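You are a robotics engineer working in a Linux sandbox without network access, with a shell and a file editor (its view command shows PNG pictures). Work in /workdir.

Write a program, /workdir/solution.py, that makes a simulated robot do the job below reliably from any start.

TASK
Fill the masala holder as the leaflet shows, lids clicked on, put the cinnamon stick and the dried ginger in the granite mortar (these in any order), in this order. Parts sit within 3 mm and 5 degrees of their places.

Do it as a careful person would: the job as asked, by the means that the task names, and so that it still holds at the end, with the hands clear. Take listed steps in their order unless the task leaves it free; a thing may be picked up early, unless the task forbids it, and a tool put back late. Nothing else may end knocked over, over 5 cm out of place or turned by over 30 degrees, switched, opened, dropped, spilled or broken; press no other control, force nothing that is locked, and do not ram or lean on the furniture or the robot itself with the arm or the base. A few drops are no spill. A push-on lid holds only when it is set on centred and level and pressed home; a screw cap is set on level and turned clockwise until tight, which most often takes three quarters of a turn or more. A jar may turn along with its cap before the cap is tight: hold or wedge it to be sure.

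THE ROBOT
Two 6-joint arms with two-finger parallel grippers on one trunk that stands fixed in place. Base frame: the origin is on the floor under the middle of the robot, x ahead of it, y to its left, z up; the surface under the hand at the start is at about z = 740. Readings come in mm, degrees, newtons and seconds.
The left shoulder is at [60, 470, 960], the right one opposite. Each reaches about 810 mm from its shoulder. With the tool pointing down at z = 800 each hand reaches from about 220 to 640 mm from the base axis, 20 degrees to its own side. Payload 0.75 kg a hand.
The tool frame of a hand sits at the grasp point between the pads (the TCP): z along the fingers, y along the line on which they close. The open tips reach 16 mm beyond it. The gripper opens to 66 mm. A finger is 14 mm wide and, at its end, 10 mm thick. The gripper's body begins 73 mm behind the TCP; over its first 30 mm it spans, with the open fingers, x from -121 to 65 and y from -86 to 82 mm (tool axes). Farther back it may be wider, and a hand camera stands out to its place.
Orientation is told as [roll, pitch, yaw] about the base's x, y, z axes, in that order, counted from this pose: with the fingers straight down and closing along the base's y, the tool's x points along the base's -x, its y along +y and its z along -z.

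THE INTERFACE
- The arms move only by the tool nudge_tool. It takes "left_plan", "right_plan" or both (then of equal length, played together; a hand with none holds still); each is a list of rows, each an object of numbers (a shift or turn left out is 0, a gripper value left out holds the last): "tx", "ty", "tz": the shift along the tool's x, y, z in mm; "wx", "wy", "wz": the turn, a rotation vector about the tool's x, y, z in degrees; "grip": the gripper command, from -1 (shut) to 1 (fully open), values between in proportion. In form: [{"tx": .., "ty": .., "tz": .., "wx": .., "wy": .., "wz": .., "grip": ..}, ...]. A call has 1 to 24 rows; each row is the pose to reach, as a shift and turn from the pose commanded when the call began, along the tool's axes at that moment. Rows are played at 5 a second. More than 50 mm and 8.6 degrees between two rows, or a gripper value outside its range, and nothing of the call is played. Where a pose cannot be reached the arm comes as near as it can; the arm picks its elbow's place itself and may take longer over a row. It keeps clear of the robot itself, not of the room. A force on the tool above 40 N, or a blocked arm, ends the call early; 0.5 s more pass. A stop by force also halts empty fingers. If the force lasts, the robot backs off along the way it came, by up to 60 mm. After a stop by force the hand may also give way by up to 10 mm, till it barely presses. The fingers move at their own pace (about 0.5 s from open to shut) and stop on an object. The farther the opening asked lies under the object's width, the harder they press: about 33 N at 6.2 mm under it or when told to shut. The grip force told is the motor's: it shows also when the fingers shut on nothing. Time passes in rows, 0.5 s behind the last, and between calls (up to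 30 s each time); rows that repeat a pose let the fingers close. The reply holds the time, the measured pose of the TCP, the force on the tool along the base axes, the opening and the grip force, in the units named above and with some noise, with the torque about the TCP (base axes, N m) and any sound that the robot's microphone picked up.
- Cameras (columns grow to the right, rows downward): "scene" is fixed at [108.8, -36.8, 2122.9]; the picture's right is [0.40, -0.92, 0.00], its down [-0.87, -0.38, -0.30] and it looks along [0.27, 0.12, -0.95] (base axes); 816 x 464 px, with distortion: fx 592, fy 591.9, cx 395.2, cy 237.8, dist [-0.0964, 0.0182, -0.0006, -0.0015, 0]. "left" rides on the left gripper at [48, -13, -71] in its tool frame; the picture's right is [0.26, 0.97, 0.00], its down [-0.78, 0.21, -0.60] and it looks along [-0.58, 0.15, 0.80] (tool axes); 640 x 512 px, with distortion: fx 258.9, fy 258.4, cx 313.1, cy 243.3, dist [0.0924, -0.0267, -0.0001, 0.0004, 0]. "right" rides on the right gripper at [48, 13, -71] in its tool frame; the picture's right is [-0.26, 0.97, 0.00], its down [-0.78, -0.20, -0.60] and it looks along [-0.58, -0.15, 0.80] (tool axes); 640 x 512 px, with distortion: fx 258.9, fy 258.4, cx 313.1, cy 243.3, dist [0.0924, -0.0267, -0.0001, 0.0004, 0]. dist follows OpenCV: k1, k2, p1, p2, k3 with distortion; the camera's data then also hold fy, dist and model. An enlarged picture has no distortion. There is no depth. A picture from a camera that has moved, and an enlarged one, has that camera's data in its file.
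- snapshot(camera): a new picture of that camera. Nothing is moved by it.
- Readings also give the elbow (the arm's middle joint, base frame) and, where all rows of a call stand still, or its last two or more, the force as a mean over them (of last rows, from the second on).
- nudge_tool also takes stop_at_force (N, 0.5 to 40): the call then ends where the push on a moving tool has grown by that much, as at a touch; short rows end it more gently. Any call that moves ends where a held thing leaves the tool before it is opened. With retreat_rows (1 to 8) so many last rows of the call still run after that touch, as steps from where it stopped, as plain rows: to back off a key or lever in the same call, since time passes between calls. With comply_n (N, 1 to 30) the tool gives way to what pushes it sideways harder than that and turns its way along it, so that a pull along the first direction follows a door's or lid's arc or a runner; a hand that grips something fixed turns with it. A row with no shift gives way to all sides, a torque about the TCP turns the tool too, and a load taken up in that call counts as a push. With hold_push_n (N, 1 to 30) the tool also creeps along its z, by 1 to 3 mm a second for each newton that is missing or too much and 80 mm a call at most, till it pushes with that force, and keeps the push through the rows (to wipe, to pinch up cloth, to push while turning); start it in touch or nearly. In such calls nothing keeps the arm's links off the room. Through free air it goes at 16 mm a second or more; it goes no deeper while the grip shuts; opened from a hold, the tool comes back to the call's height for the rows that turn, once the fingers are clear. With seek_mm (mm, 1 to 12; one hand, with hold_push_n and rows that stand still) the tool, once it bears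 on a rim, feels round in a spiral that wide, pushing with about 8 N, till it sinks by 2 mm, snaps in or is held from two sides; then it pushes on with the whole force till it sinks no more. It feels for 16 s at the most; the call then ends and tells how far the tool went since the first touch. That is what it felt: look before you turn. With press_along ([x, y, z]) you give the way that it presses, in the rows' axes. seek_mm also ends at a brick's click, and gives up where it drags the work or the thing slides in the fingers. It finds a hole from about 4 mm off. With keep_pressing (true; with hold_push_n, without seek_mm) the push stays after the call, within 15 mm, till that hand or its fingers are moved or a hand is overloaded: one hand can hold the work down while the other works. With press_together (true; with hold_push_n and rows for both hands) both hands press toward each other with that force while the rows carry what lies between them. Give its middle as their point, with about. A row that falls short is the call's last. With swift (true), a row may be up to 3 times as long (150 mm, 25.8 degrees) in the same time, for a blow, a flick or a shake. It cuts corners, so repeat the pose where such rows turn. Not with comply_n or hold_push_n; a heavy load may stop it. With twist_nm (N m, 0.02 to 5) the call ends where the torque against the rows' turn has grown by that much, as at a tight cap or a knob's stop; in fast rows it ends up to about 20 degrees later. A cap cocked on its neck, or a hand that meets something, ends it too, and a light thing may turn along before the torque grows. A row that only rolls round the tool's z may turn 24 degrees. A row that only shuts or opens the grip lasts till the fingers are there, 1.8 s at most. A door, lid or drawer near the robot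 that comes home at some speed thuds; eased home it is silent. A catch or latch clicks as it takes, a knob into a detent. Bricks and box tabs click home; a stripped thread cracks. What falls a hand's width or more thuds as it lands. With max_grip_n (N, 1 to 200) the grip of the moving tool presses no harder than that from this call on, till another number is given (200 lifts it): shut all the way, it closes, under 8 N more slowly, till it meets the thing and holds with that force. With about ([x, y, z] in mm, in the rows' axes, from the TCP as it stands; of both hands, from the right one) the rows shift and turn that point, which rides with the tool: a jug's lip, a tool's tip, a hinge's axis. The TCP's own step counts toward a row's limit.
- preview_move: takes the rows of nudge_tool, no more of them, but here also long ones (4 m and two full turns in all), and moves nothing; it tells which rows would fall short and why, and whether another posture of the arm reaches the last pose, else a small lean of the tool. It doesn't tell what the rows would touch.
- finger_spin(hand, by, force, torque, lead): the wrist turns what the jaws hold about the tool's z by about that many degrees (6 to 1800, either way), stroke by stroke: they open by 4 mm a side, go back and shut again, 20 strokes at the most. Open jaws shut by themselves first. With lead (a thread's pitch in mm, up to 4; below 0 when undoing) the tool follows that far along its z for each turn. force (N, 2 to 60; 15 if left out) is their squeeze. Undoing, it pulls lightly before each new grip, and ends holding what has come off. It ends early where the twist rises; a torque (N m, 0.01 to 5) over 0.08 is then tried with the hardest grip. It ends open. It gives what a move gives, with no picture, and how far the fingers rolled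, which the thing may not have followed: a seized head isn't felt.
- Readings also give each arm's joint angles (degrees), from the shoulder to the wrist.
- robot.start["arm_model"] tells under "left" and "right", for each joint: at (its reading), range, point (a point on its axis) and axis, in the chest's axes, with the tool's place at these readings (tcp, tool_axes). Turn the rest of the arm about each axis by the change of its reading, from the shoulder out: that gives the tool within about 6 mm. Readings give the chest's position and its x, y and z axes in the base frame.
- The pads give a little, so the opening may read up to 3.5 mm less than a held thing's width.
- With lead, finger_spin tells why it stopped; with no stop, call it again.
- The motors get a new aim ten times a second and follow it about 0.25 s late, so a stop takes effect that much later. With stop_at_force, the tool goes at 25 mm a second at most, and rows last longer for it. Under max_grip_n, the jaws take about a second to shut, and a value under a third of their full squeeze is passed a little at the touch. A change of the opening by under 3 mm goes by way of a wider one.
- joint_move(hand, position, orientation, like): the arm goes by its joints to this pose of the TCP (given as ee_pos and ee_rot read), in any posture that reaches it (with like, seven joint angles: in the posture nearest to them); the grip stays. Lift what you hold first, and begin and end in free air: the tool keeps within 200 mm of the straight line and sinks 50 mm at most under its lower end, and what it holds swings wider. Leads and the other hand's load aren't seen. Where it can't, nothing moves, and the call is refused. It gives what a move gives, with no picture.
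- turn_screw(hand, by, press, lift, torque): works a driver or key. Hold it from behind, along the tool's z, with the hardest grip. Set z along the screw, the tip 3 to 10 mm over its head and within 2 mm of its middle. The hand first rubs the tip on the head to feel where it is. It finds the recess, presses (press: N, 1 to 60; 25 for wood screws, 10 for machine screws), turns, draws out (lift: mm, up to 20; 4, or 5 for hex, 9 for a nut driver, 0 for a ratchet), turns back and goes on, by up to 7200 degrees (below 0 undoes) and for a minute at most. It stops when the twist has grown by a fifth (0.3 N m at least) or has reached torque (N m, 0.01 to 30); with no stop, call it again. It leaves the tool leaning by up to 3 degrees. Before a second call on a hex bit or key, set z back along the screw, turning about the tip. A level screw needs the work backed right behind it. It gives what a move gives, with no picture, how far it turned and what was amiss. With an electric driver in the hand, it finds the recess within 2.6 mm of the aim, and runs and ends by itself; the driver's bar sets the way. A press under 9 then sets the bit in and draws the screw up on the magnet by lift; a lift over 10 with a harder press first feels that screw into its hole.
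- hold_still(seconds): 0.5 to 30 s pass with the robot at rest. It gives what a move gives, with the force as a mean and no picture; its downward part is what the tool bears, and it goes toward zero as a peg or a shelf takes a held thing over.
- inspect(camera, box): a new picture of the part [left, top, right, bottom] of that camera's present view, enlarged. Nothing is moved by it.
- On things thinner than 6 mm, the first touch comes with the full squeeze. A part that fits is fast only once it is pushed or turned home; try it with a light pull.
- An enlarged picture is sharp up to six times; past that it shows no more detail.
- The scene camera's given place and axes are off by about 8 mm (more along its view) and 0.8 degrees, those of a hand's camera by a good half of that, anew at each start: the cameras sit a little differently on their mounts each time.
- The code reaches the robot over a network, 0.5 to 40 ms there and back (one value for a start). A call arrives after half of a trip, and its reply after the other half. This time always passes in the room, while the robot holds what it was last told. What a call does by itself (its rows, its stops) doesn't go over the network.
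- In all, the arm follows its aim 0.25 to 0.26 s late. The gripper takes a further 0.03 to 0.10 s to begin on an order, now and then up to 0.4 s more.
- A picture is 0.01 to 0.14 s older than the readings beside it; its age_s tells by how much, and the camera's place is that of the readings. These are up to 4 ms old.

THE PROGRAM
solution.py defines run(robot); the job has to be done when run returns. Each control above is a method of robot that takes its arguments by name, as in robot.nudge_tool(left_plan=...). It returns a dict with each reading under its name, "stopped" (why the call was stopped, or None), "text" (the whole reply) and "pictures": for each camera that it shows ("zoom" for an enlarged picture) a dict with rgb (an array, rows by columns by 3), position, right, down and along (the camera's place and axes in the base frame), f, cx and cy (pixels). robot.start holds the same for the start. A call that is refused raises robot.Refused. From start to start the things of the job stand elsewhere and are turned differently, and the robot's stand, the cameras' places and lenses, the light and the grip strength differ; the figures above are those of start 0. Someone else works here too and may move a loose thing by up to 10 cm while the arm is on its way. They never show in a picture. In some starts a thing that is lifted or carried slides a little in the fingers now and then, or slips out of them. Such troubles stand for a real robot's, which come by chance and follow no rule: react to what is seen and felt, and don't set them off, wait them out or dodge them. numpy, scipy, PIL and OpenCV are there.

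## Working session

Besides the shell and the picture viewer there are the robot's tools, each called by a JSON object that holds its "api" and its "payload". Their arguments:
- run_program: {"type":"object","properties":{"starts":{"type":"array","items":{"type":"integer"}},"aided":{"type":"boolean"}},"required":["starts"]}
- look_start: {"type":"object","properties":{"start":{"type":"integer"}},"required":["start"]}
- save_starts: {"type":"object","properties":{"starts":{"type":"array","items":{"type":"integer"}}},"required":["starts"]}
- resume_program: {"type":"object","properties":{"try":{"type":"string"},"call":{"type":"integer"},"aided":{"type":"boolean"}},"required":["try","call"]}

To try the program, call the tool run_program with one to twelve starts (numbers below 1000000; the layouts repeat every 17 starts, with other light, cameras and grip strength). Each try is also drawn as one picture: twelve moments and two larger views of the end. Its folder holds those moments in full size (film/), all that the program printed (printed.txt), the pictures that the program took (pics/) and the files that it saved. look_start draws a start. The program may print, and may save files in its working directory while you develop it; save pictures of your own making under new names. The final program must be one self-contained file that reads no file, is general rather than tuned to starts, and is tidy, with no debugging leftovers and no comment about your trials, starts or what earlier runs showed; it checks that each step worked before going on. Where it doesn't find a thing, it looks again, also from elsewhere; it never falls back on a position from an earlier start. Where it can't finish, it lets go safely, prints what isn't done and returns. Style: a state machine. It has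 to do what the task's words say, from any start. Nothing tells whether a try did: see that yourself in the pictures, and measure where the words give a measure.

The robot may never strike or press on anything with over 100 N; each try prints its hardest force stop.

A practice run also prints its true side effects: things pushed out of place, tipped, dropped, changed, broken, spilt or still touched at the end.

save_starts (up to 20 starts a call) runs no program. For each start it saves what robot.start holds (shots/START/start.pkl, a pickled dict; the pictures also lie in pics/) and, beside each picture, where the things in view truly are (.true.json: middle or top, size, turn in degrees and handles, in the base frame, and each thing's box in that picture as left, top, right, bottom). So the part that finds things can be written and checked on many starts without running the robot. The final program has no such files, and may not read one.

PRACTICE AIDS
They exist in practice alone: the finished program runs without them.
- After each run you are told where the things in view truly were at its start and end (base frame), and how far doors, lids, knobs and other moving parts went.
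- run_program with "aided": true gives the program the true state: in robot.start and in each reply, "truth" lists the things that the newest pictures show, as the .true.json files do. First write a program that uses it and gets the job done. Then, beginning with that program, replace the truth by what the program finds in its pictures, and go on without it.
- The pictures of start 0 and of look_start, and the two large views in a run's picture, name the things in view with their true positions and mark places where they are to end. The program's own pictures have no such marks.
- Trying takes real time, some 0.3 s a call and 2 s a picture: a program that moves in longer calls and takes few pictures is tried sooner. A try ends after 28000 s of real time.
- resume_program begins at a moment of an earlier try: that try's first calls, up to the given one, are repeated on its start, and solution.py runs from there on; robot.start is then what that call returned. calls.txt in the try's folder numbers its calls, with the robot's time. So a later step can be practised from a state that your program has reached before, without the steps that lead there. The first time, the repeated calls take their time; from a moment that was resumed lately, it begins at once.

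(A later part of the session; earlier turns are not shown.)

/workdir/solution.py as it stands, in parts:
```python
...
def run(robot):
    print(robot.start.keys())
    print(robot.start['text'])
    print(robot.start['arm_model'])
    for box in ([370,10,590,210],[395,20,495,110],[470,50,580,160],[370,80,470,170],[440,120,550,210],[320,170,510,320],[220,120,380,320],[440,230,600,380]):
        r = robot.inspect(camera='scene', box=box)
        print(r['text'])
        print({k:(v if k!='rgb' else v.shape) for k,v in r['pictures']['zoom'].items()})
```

View /workdir/runs/002_start0/pics/001_zoom.png

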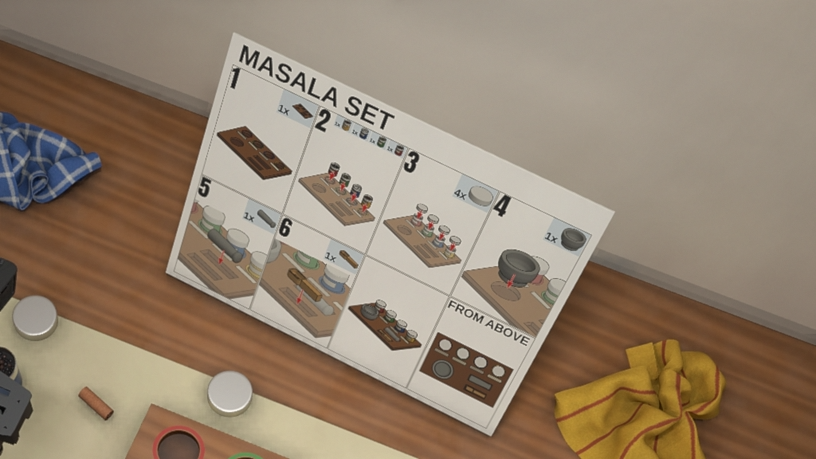

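View /workdir/runs/002_start0/pics/002_zoom.png

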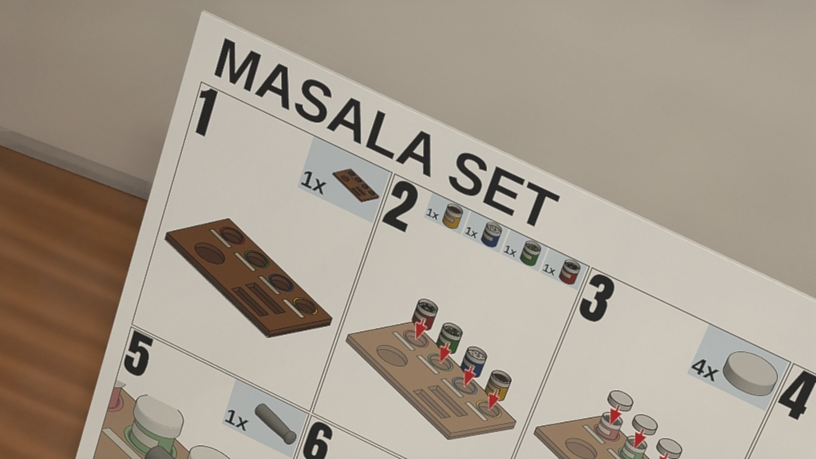

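View /workdir/runs/002_start0/pics/003_zoom.png

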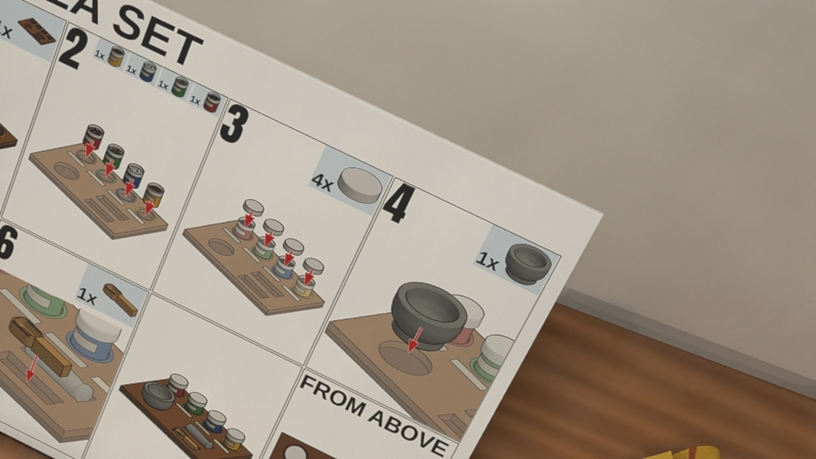

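View /workdir/runs/002_start0/pics/004_zoom.png

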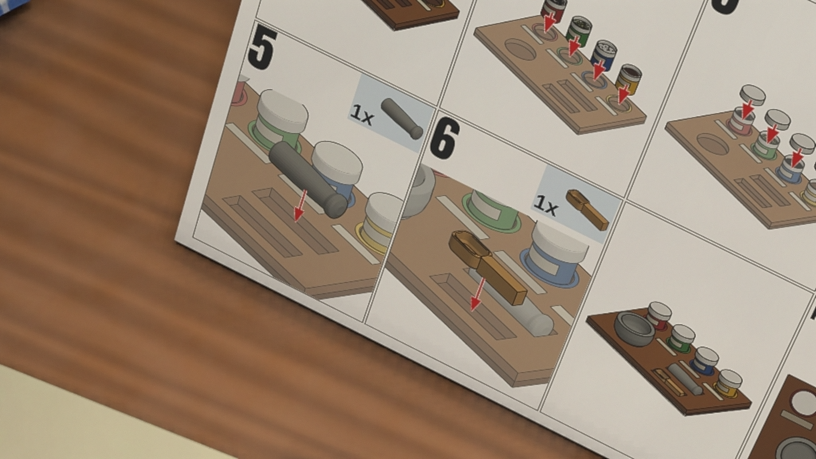

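View /workdir/runs/002_start0/pics/005_zoom.png

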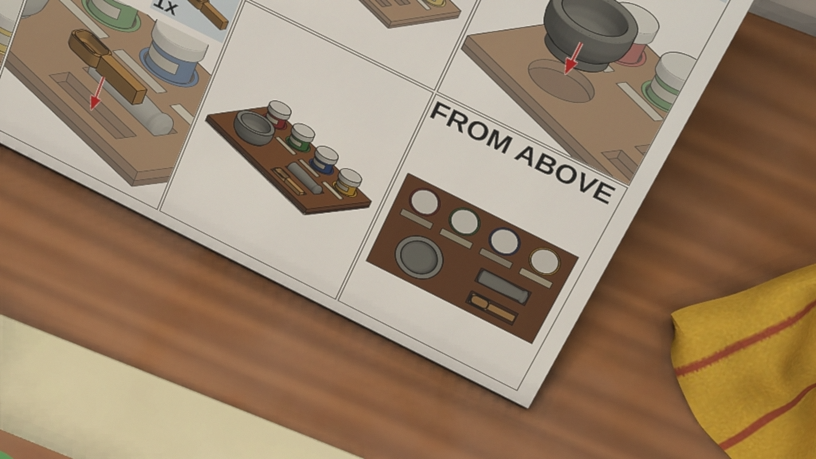

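View /workdir/runs/002_start0/pics/006_zoom.png

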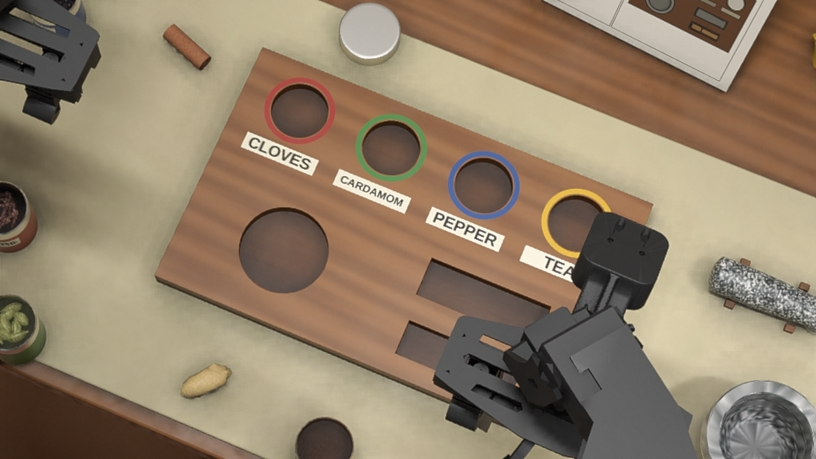

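View /workdir/runs/002_start0/film.png

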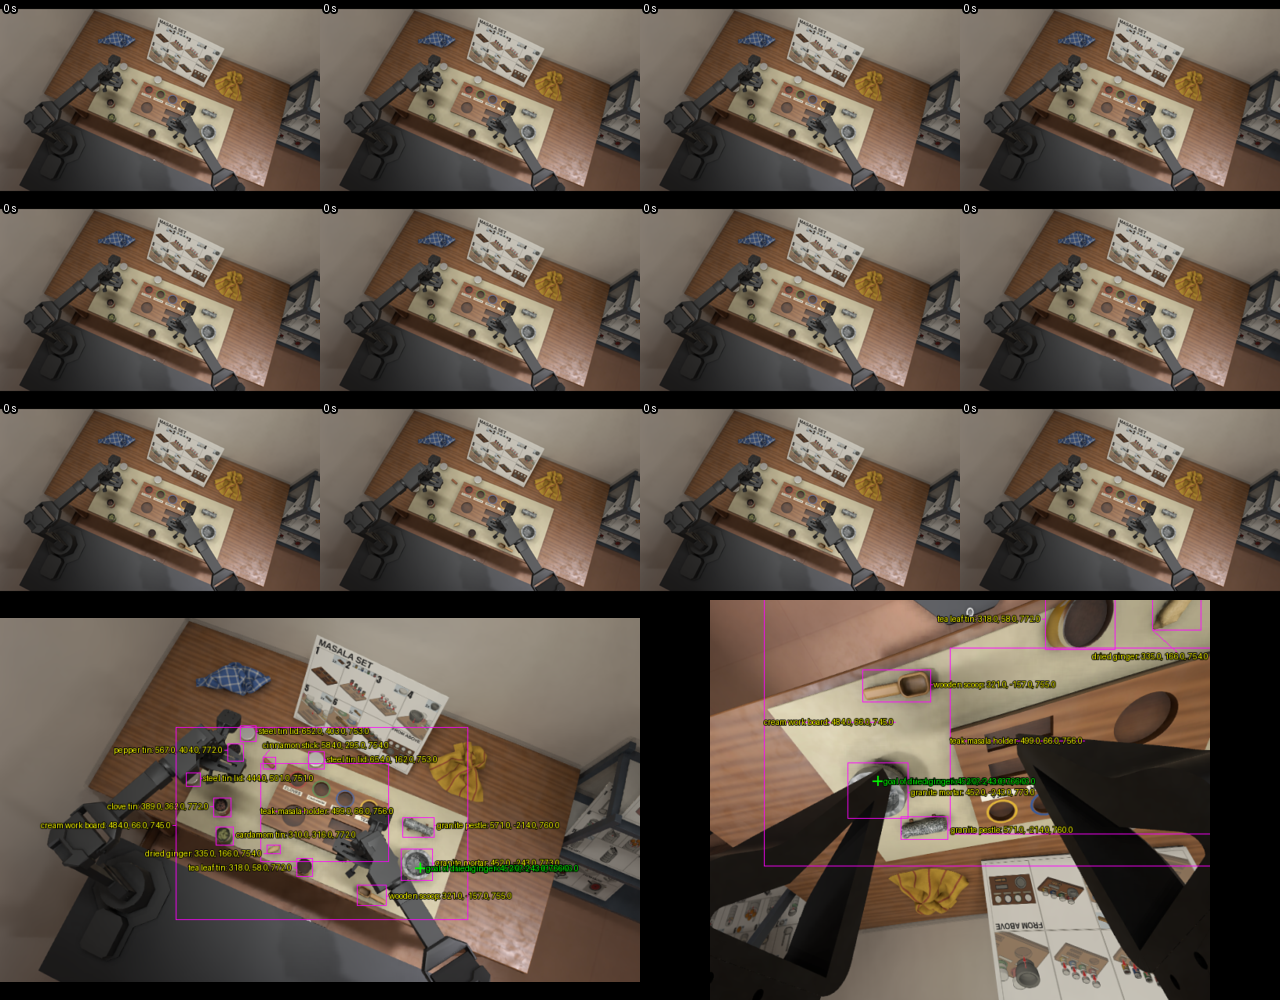

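```bash
cd /workdir; cat > /tmp/a.py <<'EOF'
import json, pickle, numpy as np, cv2
ims=[]
for s in range(17):
    d=pickle.load(open(f'shots/{s}/start.pkl','rb'))
    im=d['pictures']['scene']['rgb'].copy()
    cv2.putText(im,str(s),(10,40),0,1.2,(255,255,0),2)
    ims.append(im)
    p=d['pictures']['scene']
    print('---',s,im.shape,p['position'],p['along'],p['f'], 'L',d['left_ee_pos'],d['left_ee_rot'],'R',d['right_ee_pos'],d['right_ee_rot'], d['chest position'])
    th={}
    for c in ('scene','left','right'):
        for t in json.load(open(f'shots/{s}/pics/000_{c}.true.json'))['things']:
            th[(t['name'],tuple(t['centre']))]=t
    for k,t in th.items():
        print('  ',t['name'],t['centre'],t['size'],t['yaw'],t['tilt'])
for i in range(0,17,6):
    g=ims[i:i+6]
    g=[cv2.resize(x,(816,464)) for x in g]
    while len(g)<6: g.append(np.zeros_like(g[0]))
    cv2.imwrite(f'/tmp/m{i//6}.png',np.vstack([np.hstack(g[j:j+2]) for j in (0,2,4)])[:,:,::-1])
EOF
python3 /tmp/a.py
```

```text
--- 0 (464, 816, 3) [ 108.8  -36.8 2122.9] [ 0.2744  0.1205 -0.954 ] 592.0 L [413.9, 330.0, 1045.3] [0.3, 0.6, -0.1] R [346.0, -74.7, 985.4] [-0.6, 0.4, 0.0] [0.1, -0.0, 959.9]
   teak masala holder [499.0, 66.0, 756.0] [340.0, 210.0, 20.0] -90.0 0
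   clove tin [389.0, 362.0, 772.0] [44.0, 44.0, 52.0] -88.0 0
   cardamom tin [310.0, 316.0, 772.0] [44.0, 44.0, 52.0] 137.0 0
   pepper tin [567.0, 404.0, 772.0] [44.0, 44.0, 52.0] -119.0 0
   tea leaf tin [318.0, 58.0, 772.0] [44.0, 44.0, 52.0] -107.0 0
   granite mortar [452.0, -243.0, 773.0] [91.0, 91.0, 54.0] 107.0 0
   granite pestle [571.0, -214.0, 760.0] [96.0, 29.0, 29.0] -90.0 9
   wooden scoop [321.0, -157.0, 755.0] [90.0, 26.0, 18.0] -95.0 0
   steel tin lid [654.0, 162.0, 753.0] [52.0, 52.0, 15.0] 120.0 0
   steel tin lid [444.0, 501.0, 751.0] [52.0, 52.0, 15.0] -99.0 9
   steel tin lid [652.0, 403.0, 753.0] [52.0, 52.0, 15.0] 110.0 0
   steel tin lid [558.0, 564.0, 747.0] [52.0, 52.0, 15.0] -8.0 0
   cinnamon stick [584.0, 295.0, 754.0] [42.0, 15.0, 15.0] 70.0 0
   dried ginger [335.0, 166.0, 754.0] [44.0, 19.0, 17.0] -42.0 0
   cream work board [484.0, 66.0, 745.0] [840.0, 370.0, 11.0] -90.0 0
--- 1 (464, 816, 3) [ 211.8 -346.7 2069.4] [ 0.161   0.3123 -0.9362] 558.2 L [329.7, 128.3, 987.1] [0.5, 0.4, -0.1] R [390.7, -211.2, 996.2] [-0.5, 0.5, 0.1] [0.2, -0.1, 960.0]
   teak masala holder [497.0, -32.0, 756.0] [340.0, 210.0, 20.0] -90.0 0
   clove tin [356.0, 126.0, 772.0] [44.0, 44.0, 52.0] 179.0 0
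   cardamom tin [346.0, 354.0, 772.0] [44.0, 44.0, 52.0] -101.0 0
   pepper tin [449.0, 235.0, 772.0] [44.0, 44.0, 52.0] -141.0 0
   tea leaf tin [645.0, 370.0, 772.0] [44.0, 44.0, 52.0] -52.0 0
   granite mortar [458.0, -310.0, 773.0] [91.0, 91.0, 54.0] -16.0 0
   granite pestle [570.0, -312.0, 760.0] [96.0, 29.0, 29.0] -90.0 9
   wooden scoop [325.0, -292.0, 755.0] [90.0, 26.0, 18.0] 118.0 0
   steel tin lid [539.0, 358.0, 753.0] [52.0, 52.0, 15.0] 80.0 0
   steel tin lid [721.0, 291.0, 747.0] [52.0, 52.0, 15.0] -3.0 0
   steel tin lid [685.0, 120.0, 751.0] [52.0, 52.0, 15.0] -29.0 8
   steel tin lid [455.0, 375.0, 753.0] [52.0, 52.0, 15.0] -97.0 0
   cinnamon stick [309.0, 268.0, 754.0] [42.0, 15.0, 15.0] -96.0 0
   dried ginger [322.0, -185.0, 754.0] [44.0, 19.0, 17.0] -2.0 0
   cream work board [482.0, -32.0, 745.0] [840.0, 370.0, 11.0] -90.0 0
--- 2 (464, 816, 3) [ 255.7  386.4 1747.2] [ 0.1149 -0.2628 -0.958 ] 454.9 L [318.2, 154.9, 1046.6] [0.6, 0.4, -0.1] R [330.9, -125.6, 1052.5] [-0.4, 0.5, 0.2] [0.0, -0.2, 959.9]
   teak masala holder [447.0, 68.0, 756.0] [340.0, 210.0, 20.0] -90.0 0
   clove tin [503.0, 519.0, 766.0] [44.0, 44.0, 52.0] 74.0 0
   cardamom tin [282.0, 269.0, 772.0] [44.0, 44.0, 52.0] -125.0 0
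   pepper tin [358.0, 310.0, 772.0] [44.0, 44.0, 52.0] 145.0 0
   tea leaf tin [646.0, 408.0, 766.0] [44.0, 44.0, 52.0] -73.0 0
   granite mortar [426.0, -265.0, 773.0] [91.0, 91.0, 54.0] -141.0 0
   granite pestle [520.0, -212.0, 760.0] [96.0, 29.0, 29.0] -90.0 9
   wooden scoop [303.0, -249.0, 755.0] [90.0, 26.0, 18.0] 33.0 0
   steel tin lid [541.0, 432.0, 753.0] [52.0, 52.0, 15.0] 4.0 0
   steel tin lid [534.0, 286.0, 753.0] [52.0, 52.0, 15.0] 97.0 0
   steel tin lid [635.0, 253.0, 751.0] [52.0, 52.0, 15.0] 153.0 8
   steel tin lid [369.0, 479.0, 753.0] [52.0, 52.0, 15.0] 40.0 0
   cinnamon stick [599.0, 136.0, 754.0] [42.0, 15.0, 15.0] -13.0 0
   dried ginger [379.0, -147.0, 754.0] [44.0, 19.0, 17.0] 128.0 0
   cream work board [432.0, 68.0, 745.0] [840.0, 370.0, 11.0] -90.0 0
--- 3 (464, 816, 3) [ 136.1  -52.8 2147.4] [ 0.2459  0.1223 -0.9615] 592.0 L [351.4, 227.6, 1078.5] [0.3, 0.5, -0.1] R [352.4, -31.0, 958.5] [-0.8, 0.5, 0.0] [0.1, -0.1, 960.2]
   teak masala holder [497.0, 18.0, 756.0] [340.0, 210.0, 20.0] -90.0 0
   clove tin [371.0, 235.0, 772.0] [44.0, 44.0, 52.0] 60.0 0
   cardamom tin [333.0, 70.0, 772.0] [44.0, 44.0, 52.0] 66.0 0
   pepper tin [360.0, 386.0, 772.0] [44.0, 44.0, 52.0] -15.0 0
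   tea leaf tin [355.0, 155.0, 772.0] [44.0, 44.0, 52.0] -95.0 0
   granite mortar [477.0, -334.0, 773.0] [91.0, 91.0, 54.0] -130.0 0
   granite pestle [570.0, -262.0, 760.0] [96.0, 29.0, 29.0] -90.0 9
   wooden scoop [328.0, -285.0, 755.0] [90.0, 26.0, 18.0] -68.0 0
   steel tin lid [724.0, 267.0, 747.0] [52.0, 52.0, 15.0] -129.0 0
   steel tin lid [519.0, 447.0, 752.0] [52.0, 52.0, 15.0] -17.0 10
   steel tin lid [682.0, 92.0, 751.0] [52.0, 52.0, 15.0] 22.0 9
   steel tin lid [562.0, 257.0, 753.0] [52.0, 52.0, 15.0] 125.0 0
   cinnamon stick [382.0, 312.0, 754.0] [42.0, 15.0, 15.0] -164.0 0
   dried ginger [306.0, 272.0, 754.0] [44.0, 19.0, 17.0] -140.0 0
   cream work board [482.0, 18.0, 745.0] [840.0, 370.0, 11.0] -90.0 0
--- 4 (464, 816, 3) [  76.6  439.2 2101.2] [ 0.2295 -0.2609 -0.9377] 592.0 L [336.4, 112.1, 1019.5] [0.6, 0.4, 0.0] R [309.5, -171.9, 1062.6] [-0.3, 0.4, 0.2] [-0.1, 0.0, 960.0]
   teak masala holder [461.0, 62.0, 756.0] [340.0, 210.0, 20.0] -87.0 0
   clove tin [349.0, 466.0, 772.0] [44.0, 44.0, 52.0] 38.0 0
   cardamom tin [347.0, 332.0, 772.0] [44.0, 44.0, 52.0] 25.0 0
   pepper tin [308.0, 203.0, 772.0] [44.0, 44.0, 52.0] 162.0 0
   tea leaf tin [553.0, 353.0, 772.0] [44.0, 44.0, 52.0] 49.0 0
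   granite mortar [388.0, -180.0, 773.0] [91.0, 91.0, 54.0] -88.0 0
   granite pestle [546.0, -215.0, 760.0] [96.0, 29.0, 29.0] -87.0 9
   wooden scoop [325.0, -278.0, 755.0] [90.0, 26.0, 18.0] -149.0 0
   steel tin lid [545.0, 523.0, 747.0] [52.0, 52.0, 15.0] -4.0 0
   steel tin lid [633.0, 184.0, 752.0] [52.0, 52.0, 15.0] -58.0 11
   steel tin lid [428.0, 470.0, 753.0] [52.0, 52.0, 15.0] -84.0 0
   steel tin lid [627.0, 274.0, 752.0] [52.0, 52.0, 15.0] -30.0 11
   cinnamon stick [466.0, -141.0, 754.0] [42.0, 15.0, 15.0] 138.0 0
   dried ginger [283.0, -38.0, 754.0] [44.0, 19.0, 17.0] 45.0 0
   cream work board [446.0, 61.0, 745.0] [840.0, 370.0, 11.0] -87.0 0
--- 5 (464, 816, 3) [ 282.7  228.2 1784.6] [ 0.1315 -0.1482 -0.9802] 506.0 L [326.8, 135.7, 989.0] [0.5, 0.4, 0.0] R [327.5, -133.8, 997.3] [-0.6, 0.4, 0.1] [0.0, -0.1, 960.0]
   teak masala holder [497.0, 68.0, 756.0] [340.0, 210.0, 20.0] -90.0 0
   clove tin [572.0, 501.0, 770.0] [44.0, 44.0, 52.0] 171.0 12
   cardamom tin [335.0, 298.0, 772.0] [44.0, 44.0, 52.0] 130.0 0
   pepper tin [625.0, 296.0, 772.0] [44.0, 44.0, 52.0] -132.0 0
   tea leaf tin [344.0, 214.0, 772.0] [44.0, 44.0, 52.0] 3.0 0
   granite mortar [452.0, -177.0, 773.0] [91.0, 91.0, 54.0] 90.0 0
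   granite pestle [570.0, -212.0, 760.0] [96.0, 29.0, 29.0] -90.0 9
   wooden scoop [406.0, -286.0, 755.0] [90.0, 26.0, 18.0] -118.0 0
   steel tin lid [721.0, 365.0, 747.0] [52.0, 52.0, 15.0] -57.0 0
   steel tin lid [612.0, 405.0, 753.0] [52.0, 52.0, 15.0] 117.0 0
   steel tin lid [507.0, 507.0, 751.0] [52.0, 52.0, 15.0] -178.0 8
   steel tin lid [376.0, 449.0, 753.0] [52.0, 52.0, 15.0] -95.0 0
   cinnamon stick [341.0, -161.0, 754.0] [42.0, 15.0, 15.0] -45.0 0
   dried ginger [328.0, -60.0, 754.0] [44.0, 19.0, 17.0] 140.0 0
   cream work board [482.0, 68.0, 745.0] [840.0, 370.0, 11.0] -90.0 0
--- 6 (464, 816, 3) [ 380.5  162.6 1844.6] [ 0.0815 -0.0837 -0.9932] 417.2 L [336.5, 110.7, 1009.2] [0.5, 0.4, -0.1] R [326.4, -136.4, 1000.9] [-0.4, 0.4, 0.1] [0.2, -0.1, 960.1]
   teak masala holder [547.0, 18.0, 756.0] [340.0, 210.0, 20.0] -90.0 0
   clove tin [366.0, 191.0, 772.0] [44.0, 44.0, 52.0] -140.0 0
   cardamom tin [554.0, 423.0, 772.0] [44.0, 44.0, 52.0] 83.0 0
   pepper tin [479.0, 374.0, 772.0] [44.0, 44.0, 52.0] 61.0 0
   tea leaf tin [763.0, 362.0, 766.0] [44.0, 44.0, 52.0] 40.0 0
   granite mortar [495.0, -351.0, 773.0] [91.0, 91.0, 54.0] -81.0 0
   granite pestle [620.0, -262.0, 760.0] [96.0, 29.0, 29.0] -90.0 9
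   wooden scoop [521.0, -241.0, 755.0] [90.0, 26.0, 18.0] 135.0 0
   steel tin lid [701.0, 469.0, 747.0] [52.0, 52.0, 15.0] -23.0 0
   steel tin lid [545.0, 268.0, 753.0] [52.0, 52.0, 15.0] -163.0 0
   steel tin lid [654.0, 360.0, 753.0] [52.0, 52.0, 15.0] -33.0 0
   steel tin lid [735.0, 227.0, 751.0] [52.0, 52.0, 15.0] -151.0 8
   cinnamon stick [404.0, 30.0, 754.0] [42.0, 15.0, 15.0] 88.0 0
   dried ginger [391.0, -77.0, 754.0] [44.0, 19.0, 17.0] -102.0 0
   cream work board [532.0, 18.0, 745.0] [840.0, 370.0, 11.0] -90.0 0
--- 7 (464, 816, 3) [ 320.9   81.2 1795.8] [ 0.0777 -0.13   -0.9885] 433.0 L [346.5, 71.3, 1002.9] [0.8, 0.5, -0.1] R [341.9, -241.8, 1039.7] [-0.4, 0.4, 0.0] [-0.0, -0.0, 960.1]
   teak masala holder [485.0, -75.0, 756.0] [340.0, 210.0, 20.0] -90.0 0
   clove tin [638.0, 48.0, 772.0] [44.0, 44.0, 52.0] 157.0 0
   cardamom tin [350.0, 146.0, 772.0] [44.0, 44.0, 52.0] -95.0 0
   pepper tin [358.0, 325.0, 772.0] [44.0, 44.0, 52.0] 14.0 0
   tea leaf tin [698.0, -172.0, 766.0] [44.0, 44.0, 52.0] 91.0 0
   granite mortar [466.0, -342.0, 773.0] [91.0, 91.0, 54.0] -178.0 0
   granite pestle [557.0, -355.0, 760.0] [96.0, 29.0, 29.0] -90.0 9
   wooden scoop [327.0, -284.0, 755.0] [90.0, 26.0, 18.0] -51.0 0
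   steel tin lid [479.0, 326.0, 753.0] [52.0, 52.0, 15.0] 48.0 0
   steel tin lid [427.0, 240.0, 753.0] [52.0, 52.0, 15.0] -73.0 0
   steel tin lid [655.0, 330.0, 752.0] [52.0, 52.0, 15.0] 31.0 10
   steel tin lid [718.0, 175.0, 747.0] [52.0, 52.0, 15.0] -46.0 0
   cinnamon stick [321.0, -86.0, 754.0] [42.0, 15.0, 15.0] -85.0 0
   dried ginger [318.0, -140.0, 754.0] [44.0, 19.0, 17.0] 150.0 0
   cream work board [470.0, -75.0, 745.0] [840.0, 370.0, 11.0] -90.0 0
--- 8 (464, 816, 3) [  66.5  386.6 2051.7] [ 0.3195 -0.2838 -0.9041] 592.0 L [324.4, 142.5, 1012.1] [0.6, 0.4, -0.1] R [328.1, -132.5, 1023.0] [-0.5, 0.5, 0.1] [-0.1, 0.1, 959.8]
   teak masala holder [507.0, -44.0, 756.0] [340.0, 210.0, 20.0] -90.0 0
   clove tin [318.0, 127.0, 772.0] [44.0, 44.0, 52.0] 178.0 0
   cardamom tin [538.0, 458.0, 766.0] [44.0, 44.0, 52.0] -74.0 0
   pepper tin [436.0, 388.0, 770.0] [44.0, 44.0, 52.0] 169.0 13
   tea leaf tin [694.0, 76.0, 769.0] [44.0, 44.0, 52.0] -119.0 10
   granite mortar [475.0, -339.0, 773.0] [91.0, 91.0, 54.0] -160.0 0
   granite pestle [581.0, -324.0, 760.0] [96.0, 29.0, 29.0] -90.0 9
   wooden scoop [355.0, -227.0, 755.0] [90.0, 26.0, 18.0] 113.0 0
   steel tin lid [513.0, 289.0, 753.0] [52.0, 52.0, 15.0] -9.0 0
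   steel tin lid [489.0, 189.0, 753.0] [52.0, 52.0, 15.0] 137.0 0
   steel tin lid [655.0, 331.0, 753.0] [52.0, 52.0, 15.0] 54.0 0
   steel tin lid [662.0, 190.0, 753.0] [52.0, 52.0, 15.0] -102.0 0
   cinnamon stick [377.0, 191.0, 754.0] [42.0, 15.0, 15.0] -138.0 0
   dried ginger [364.0, -66.0, 754.0] [44.0, 19.0, 17.0] 20.0 0
   cream work board [492.0, -44.0, 745.0] [840.0, 370.0, 11.0] -90.0 0
--- 9 (464, 816, 3) [  91.4   64.3 2153.3] [ 0.2115  0.0488 -0.9762] 592.0 L [323.1, 146.4, 1065.1] [0.5, 0.4, 0.0] R [369.7, -195.6, 1004.1] [-0.4, 0.4, 0.1] [-0.0, 0.1, 959.8]
   teak masala holder [447.0, 68.0, 756.0] [340.0, 210.0, 20.0] -90.0 0
   clove tin [267.0, 461.0, 772.0] [44.0, 44.0, 52.0] -105.0 0
   cardamom tin [399.0, 506.0, 769.0] [44.0, 44.0, 52.0] 19.0 10
   pepper tin [281.0, 232.0, 772.0] [44.0, 44.0, 52.0] -30.0 0
   tea leaf tin [662.0, 174.0, 766.0] [44.0, 44.0, 52.0] 45.0 0
   granite mortar [299.0, -250.0, 773.0] [91.0, 91.0, 54.0] -66.0 0
   granite pestle [520.0, -212.0, 760.0] [96.0, 29.0, 29.0] -90.0 9
   wooden scoop [421.0, -282.0, 755.0] [90.0, 26.0, 18.0] 149.0 0
   steel tin lid [537.0, 542.0, 747.0] [52.0, 52.0, 15.0] 145.0 0
   steel tin lid [637.0, 81.0, 751.0] [52.0, 52.0, 15.0] -42.0 8
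   steel tin lid [560.0, 362.0, 753.0] [52.0, 52.0, 15.0] 123.0 0
   steel tin lid [632.0, 268.0, 751.0] [52.0, 52.0, 15.0] -12.0 9
   cinnamon stick [279.0, 67.0, 754.0] [42.0, 15.0, 15.0] 103.0 0
   dried ginger [296.0, -29.0, 754.0] [44.0, 19.0, 17.0] 113.0 0
   cream work board [432.0, 68.0, 745.0] [840.0, 370.0, 11.0] -90.0 0
--- 10 (464, 816, 3) [ 259.9  308.2 1739.2] [ 0.2136 -0.2436 -0.9461] 504.9 L [319.6, 153.3, 1068.1] [0.6, 0.4, -0.1] R [369.6, -195.4, 1008.7] [-0.4, 0.5, 0.0] [-0.0, -0.1, 960.1]
   teak masala holder [553.0, -13.0, 756.0] [340.0, 210.0, 20.0] -5.0 0
   clove tin [562.0, 154.0, 772.0] [44.0, 44.0, 52.0] 42.0 0
   cardamom tin [658.0, 170.0, 772.0] [44.0, 44.0, 52.0] -115.0 0
   pepper tin [468.0, 263.0, 772.0] [44.0, 44.0, 52.0] -168.0 0
   tea leaf tin [716.0, 350.0, 766.0] [44.0, 44.0, 52.0] 150.0 0
   granite mortar [335.0, -270.0, 773.0] [91.0, 91.0, 54.0] 170.0 0
   granite pestle [570.0, -262.0, 760.0] [96.0, 29.0, 29.0] -90.0 9
   wooden scoop [454.0, -343.0, 755.0] [90.0, 26.0, 18.0] 96.0 0
   steel tin lid [335.0, 240.0, 753.0] [52.0, 52.0, 15.0] 82.0 0
   steel tin lid [397.0, 335.0, 753.0] [52.0, 52.0, 15.0] -11.0 0
   steel tin lid [643.0, 259.0, 753.0] [52.0, 52.0, 15.0] -6.0 0
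   steel tin lid [460.0, 419.0, 753.0] [52.0, 52.0, 15.0] 50.0 0
   cinnamon stick [348.0, 172.0, 754.0] [42.0, 15.0, 15.0] -79.0 0
   dried ginger [516.0, -167.0, 754.0] [44.0, 19.0, 17.0] 157.0 0
   cream work board [482.0, 18.0, 745.0] [840.0, 370.0, 11.0] -90.0 0
--- 11 (464, 816, 3) [ 224.5  203.4 1806.7] [ 0.2613 -0.1571 -0.9524] 518.0 L [313.2, 166.2, 1080.4] [0.6, 0.4, -0.1] R [399.7, -121.4, 959.6] [-0.6, 0.5, 0.1] [0.0, 0.0, 959.9]
   teak masala holder [494.0, 2.0, 756.0] [340.0, 210.0, 20.0] -91.0 0
   clove tin [423.0, 272.0, 772.0] [44.0, 44.0, 52.0] 155.0 0
   cardamom tin [346.0, 218.0, 772.0] [44.0, 44.0, 52.0] -18.0 0
   pepper tin [523.0, 234.0, 772.0] [44.0, 44.0, 52.0] 180.0 0
   tea leaf tin [657.0, 154.0, 772.0] [44.0, 44.0, 52.0] -131.0 0
   granite mortar [323.0, -263.0, 773.0] [91.0, 91.0, 54.0] -9.0 0
   granite pestle [561.0, -280.0, 760.0] [96.0, 29.0, 29.0] -91.0 9
   wooden scoop [614.0, -290.0, 755.0] [90.0, 26.0, 18.0] -93.0 0
   steel tin lid [562.0, 425.0, 753.0] [52.0, 52.0, 15.0] 153.0 12
   steel tin lid [418.0, 429.0, 753.0] [52.0, 52.0, 15.0] -7.0 12
   steel tin lid [597.0, 249.0, 753.0] [52.0, 52.0, 15.0] 94.0 0
   steel tin lid [650.0, 57.0, 753.0] [52.0, 52.0, 15.0] -175.0 0
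   cinnamon stick [312.0, 0.0, 754.0] [42.0, 15.0, 15.0] -141.0 0
   dried ginger [637.0, -80.0, 754.0] [44.0, 19.0, 17.0] 21.0 0
   cream work board [479.0, 2.0, 745.0] [840.0, 370.0, 11.0] -91.0 0
--- 12 (464, 816, 3) [ 262.3 -304.6 1776.9] [ 0.1591  0.3194 -0.9341] 495.2 L [324.2, 143.2, 1048.0] [0.5, 0.3, -0.1] R [262.1, -124.3, 1082.4] [-0.6, 0.3, 0.1] [-0.0, -0.1, 960.1]
   teak masala holder [495.0, 4.0, 756.0] [340.0, 210.0, 20.0] -91.0 0
   clove tin [657.0, 144.0, 772.0] [44.0, 44.0, 52.0] -134.0 0
   cardamom tin [314.0, 166.0, 772.0] [44.0, 44.0, 52.0] 57.0 0
   pepper tin [337.0, 96.0, 772.0] [44.0, 44.0, 52.0] 90.0 0
   tea leaf tin [310.0, 354.0, 772.0] [44.0, 44.0, 52.0] 128.0 0
   granite mortar [448.0, -241.0, 773.0] [91.0, 91.0, 54.0] 89.0 0
   granite pestle [565.0, -277.0, 760.0] [96.0, 29.0, 29.0] -91.0 9
   wooden scoop [475.0, -362.0, 755.0] [90.0, 26.0, 18.0] -141.0 0
   steel tin lid [459.0, 347.0, 753.0] [52.0, 52.0, 15.0] 85.0 0
   steel tin lid [616.0, 226.0, 753.0] [52.0, 52.0, 15.0] 40.0 0
   steel tin lid [650.0, 424.0, 752.0] [52.0, 52.0, 15.0] -139.0 10
   steel tin lid [715.0, 258.0, 747.0] [52.0, 52.0, 15.0] 9.0 0
   cinnamon stick [427.0, 207.0, 754.0] [42.0, 15.0, 15.0] 152.0 0
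   dried ginger [348.0, -3.0, 754.0] [44.0, 19.0, 17.0] 11.0 0
   cream work board [480.0, 4.0, 745.0] [840.0, 370.0, 11.0] -91.0 0
--- 13 (464, 816, 3) [ 279.9   29.4 1813.9] [ 0.1594  0.0651 -0.9851] 459.4 L [395.1, 308.1, 1057.8] [0.2, 0.4, 0.0] R [336.3, -109.8, 1042.9] [-0.5, 0.4, 0.1] [-0.2, 0.2, 960.1]
   teak masala holder [509.0, 77.0, 756.0] [340.0, 210.0, 20.0] -96.0 0
   clove tin [410.0, 407.0, 772.0] [44.0, 44.0, 52.0] -20.0 0
   cardamom tin [614.0, 387.0, 772.0] [44.0, 44.0, 52.0] -79.0 0
   pepper tin [307.0, 424.0, 772.0] [44.0, 44.0, 52.0] -133.0 0
   tea leaf tin [696.0, 117.0, 766.0] [44.0, 44.0, 52.0] 90.0 0
   granite mortar [461.0, -234.0, 773.0] [91.0, 91.0, 54.0] 116.0 0
   granite pestle [570.0, -212.0, 760.0] [96.0, 29.0, 29.0] -90.0 9
   wooden scoop [363.0, -210.0, 755.0] [90.0, 26.0, 18.0] 90.0 0
   steel tin lid [544.0, 490.0, 753.0] [52.0, 52.0, 15.0] 46.0 14
   steel tin lid [684.0, 249.0, 751.0] [52.0, 52.0, 15.0] 48.0 8
   steel tin lid [541.0, 329.0, 753.0] [52.0, 52.0, 15.0] 168.0 0
   steel tin lid [699.0, 415.0, 747.0] [52.0, 52.0, 15.0] -125.0 0
   cinnamon stick [335.0, 64.0, 754.0] [42.0, 15.0, 15.0] 40.0 0
   dried ginger [324.0, 195.0, 754.0] [44.0, 19.0, 17.0] 64.0 0
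   cream work board [482.0, 68.0, 745.0] [840.0, 370.0, 11.0] -90.0 0
--- 14 (464, 816, 3) [  99.5  318.6 2059.3] [ 0.2126 -0.2659 -0.9403] 592.0 L [344.6, 80.5, 1042.5] [0.7, 0.4, -0.1] R [432.9, -408.5, 1029.5] [-0.1, 0.5, 0.1] [-0.0, -0.0, 959.9]
   teak masala holder [533.0, -159.0, 756.0] [340.0, 210.0, 20.0] -88.0 0
   clove tin [566.0, 112.0, 772.0] [44.0, 44.0, 52.0] -17.0 0
   cardamom tin [442.0, 79.0, 772.0] [44.0, 44.0, 52.0] -46.0 0
   pepper tin [356.0, 202.0, 772.0] [44.0, 44.0, 52.0] 15.0 0
   tea leaf tin [395.0, 275.0, 772.0] [44.0, 44.0, 52.0] -159.0 0
   granite mortar [481.0, -453.0, 773.0] [91.0, 91.0, 54.0] 169.0 0
   granite pestle [567.0, -401.0, 760.0] [96.0, 29.0, 29.0] -91.0 9
   wooden scoop [353.0, -443.0, 755.0] [90.0, 26.0, 18.0] -150.0 0
   steel tin lid [327.0, 34.0, 753.0] [52.0, 52.0, 15.0] -92.0 0
   steel tin lid [485.0, 315.0, 751.0] [52.0, 52.0, 15.0] 19.0 9
   steel tin lid [599.0, 188.0, 753.0] [52.0, 52.0, 15.0] -123.0 0
   steel tin lid [597.0, 296.0, 753.0] [52.0, 52.0, 15.0] 51.0 0
   cinnamon stick [315.0, -43.0, 754.0] [42.0, 15.0, 15.0] 63.0 0
   dried ginger [333.0, -273.0, 754.0] [44.0, 19.0, 17.0] 56.0 0
   cream work board [485.0, -119.0, 745.0] [840.0, 370.0, 11.0] -91.0 0
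--- 15 (464, 816, 3) [ 123.7 -346.6 2106.1] [ 0.1817  0.2862 -0.9408] 585.4 L [280.3, 75.4, 1084.5] [0.8, 0.4, 0.0] R [364.8, -204.5, 1018.0] [-0.3, 0.5, 0.1] [0.1, -0.1, 959.9]
   teak masala holder [447.0, -32.0, 756.0] [340.0, 210.0, 20.0] -90.0 0
   clove tin [280.0, 130.0, 772.0] [44.0, 44.0, 52.0] -56.0 0
   cardamom tin [594.0, 93.0, 772.0] [44.0, 44.0, 52.0] -94.0 0
   pepper tin [413.0, 396.0, 771.0] [44.0, 44.0, 52.0] 88.0 17
   tea leaf tin [507.0, 402.0, 770.0] [44.0, 44.0, 52.0] 101.0 12
   granite mortar [410.0, -395.0, 773.0] [91.0, 91.0, 54.0] 38.0 0
   granite pestle [520.0, -312.0, 760.0] [96.0, 29.0, 29.0] -90.0 9
   wooden scoop [318.0, -243.0, 755.0] [90.0, 26.0, 18.0] 175.0 0
   steel tin lid [653.0, 184.0, 747.0] [52.0, 52.0, 15.0] -114.0 0
   steel tin lid [496.0, 318.0, 753.0] [52.0, 52.0, 15.0] -87.0 0
   steel tin lid [304.0, 353.0, 753.0] [52.0, 52.0, 15.0] -100.0 0
   steel tin lid [588.0, 301.0, 753.0] [52.0, 52.0, 15.0] -87.0 0
   cinnamon stick [601.0, -43.0, 754.0] [42.0, 15.0, 15.0] 11.0 0
   dried ginger [299.0, -182.0, 754.0] [44.0, 19.0, 17.0] -126.0 0
   cream work board [432.0, -32.0, 745.0] [840.0, 370.0, 11.0] -90.0 0
--- 16 (464, 816, 3) [  40.7  210.5 2143.8] [ 0.2686 -0.0413 -0.9624] 592.0 L [300.8, 187.7, 1086.7] [0.5, 0.3, -0.1] R [346.2, -73.1, 983.5] [-0.7, 0.4, 0.0] [0.1, -0.1, 960.0]
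   teak masala holder [447.0, 68.0, 756.0] [340.0, 210.0, 20.0] -90.0 0
   clove tin [359.0, 501.0, 770.0] [44.0, 44.0, 52.0] -83.0 12
   cardamom tin [408.0, 381.0, 772.0] [44.0, 44.0, 52.0] -63.0 0
   pepper tin [262.0, 453.0, 772.0] [44.0, 44.0, 52.0] -104.0 0
   tea leaf tin [263.0, 244.0, 772.0] [44.0, 44.0, 52.0] -52.0 0
   granite mortar [402.0, -177.0, 773.0] [91.0, 91.0, 54.0] 90.0 0
   granite pestle [520.0, -212.0, 760.0] [96.0, 29.0, 29.0] -90.0 9
   wooden scoop [601.0, -99.0, 755.0] [90.0, 26.0, 18.0] 77.0 0
   steel tin lid [430.0, 458.0, 753.0] [52.0, 52.0, 15.0] 0.0 0
   steel tin lid [674.0, 168.0, 747.0] [52.0, 52.0, 15.0] 1.0 0
   steel tin lid [602.0, 268.0, 753.0] [52.0, 52.0, 15.0] -156.0 0
   steel tin lid [570.0, 461.0, 753.0] [52.0, 52.0, 15.0] -83.0 0
   cinnamon stick [586.0, 155.0, 754.0] [42.0, 15.0, 15.0] -90.0 0
   dried ginger [282.0, 133.0, 754.0] [44.0, 19.0, 17.0] 6.0 0
   cream work board [432.0, 68.0, 745.0] [840.0, 370.0, 11.0] -90.0 0
```

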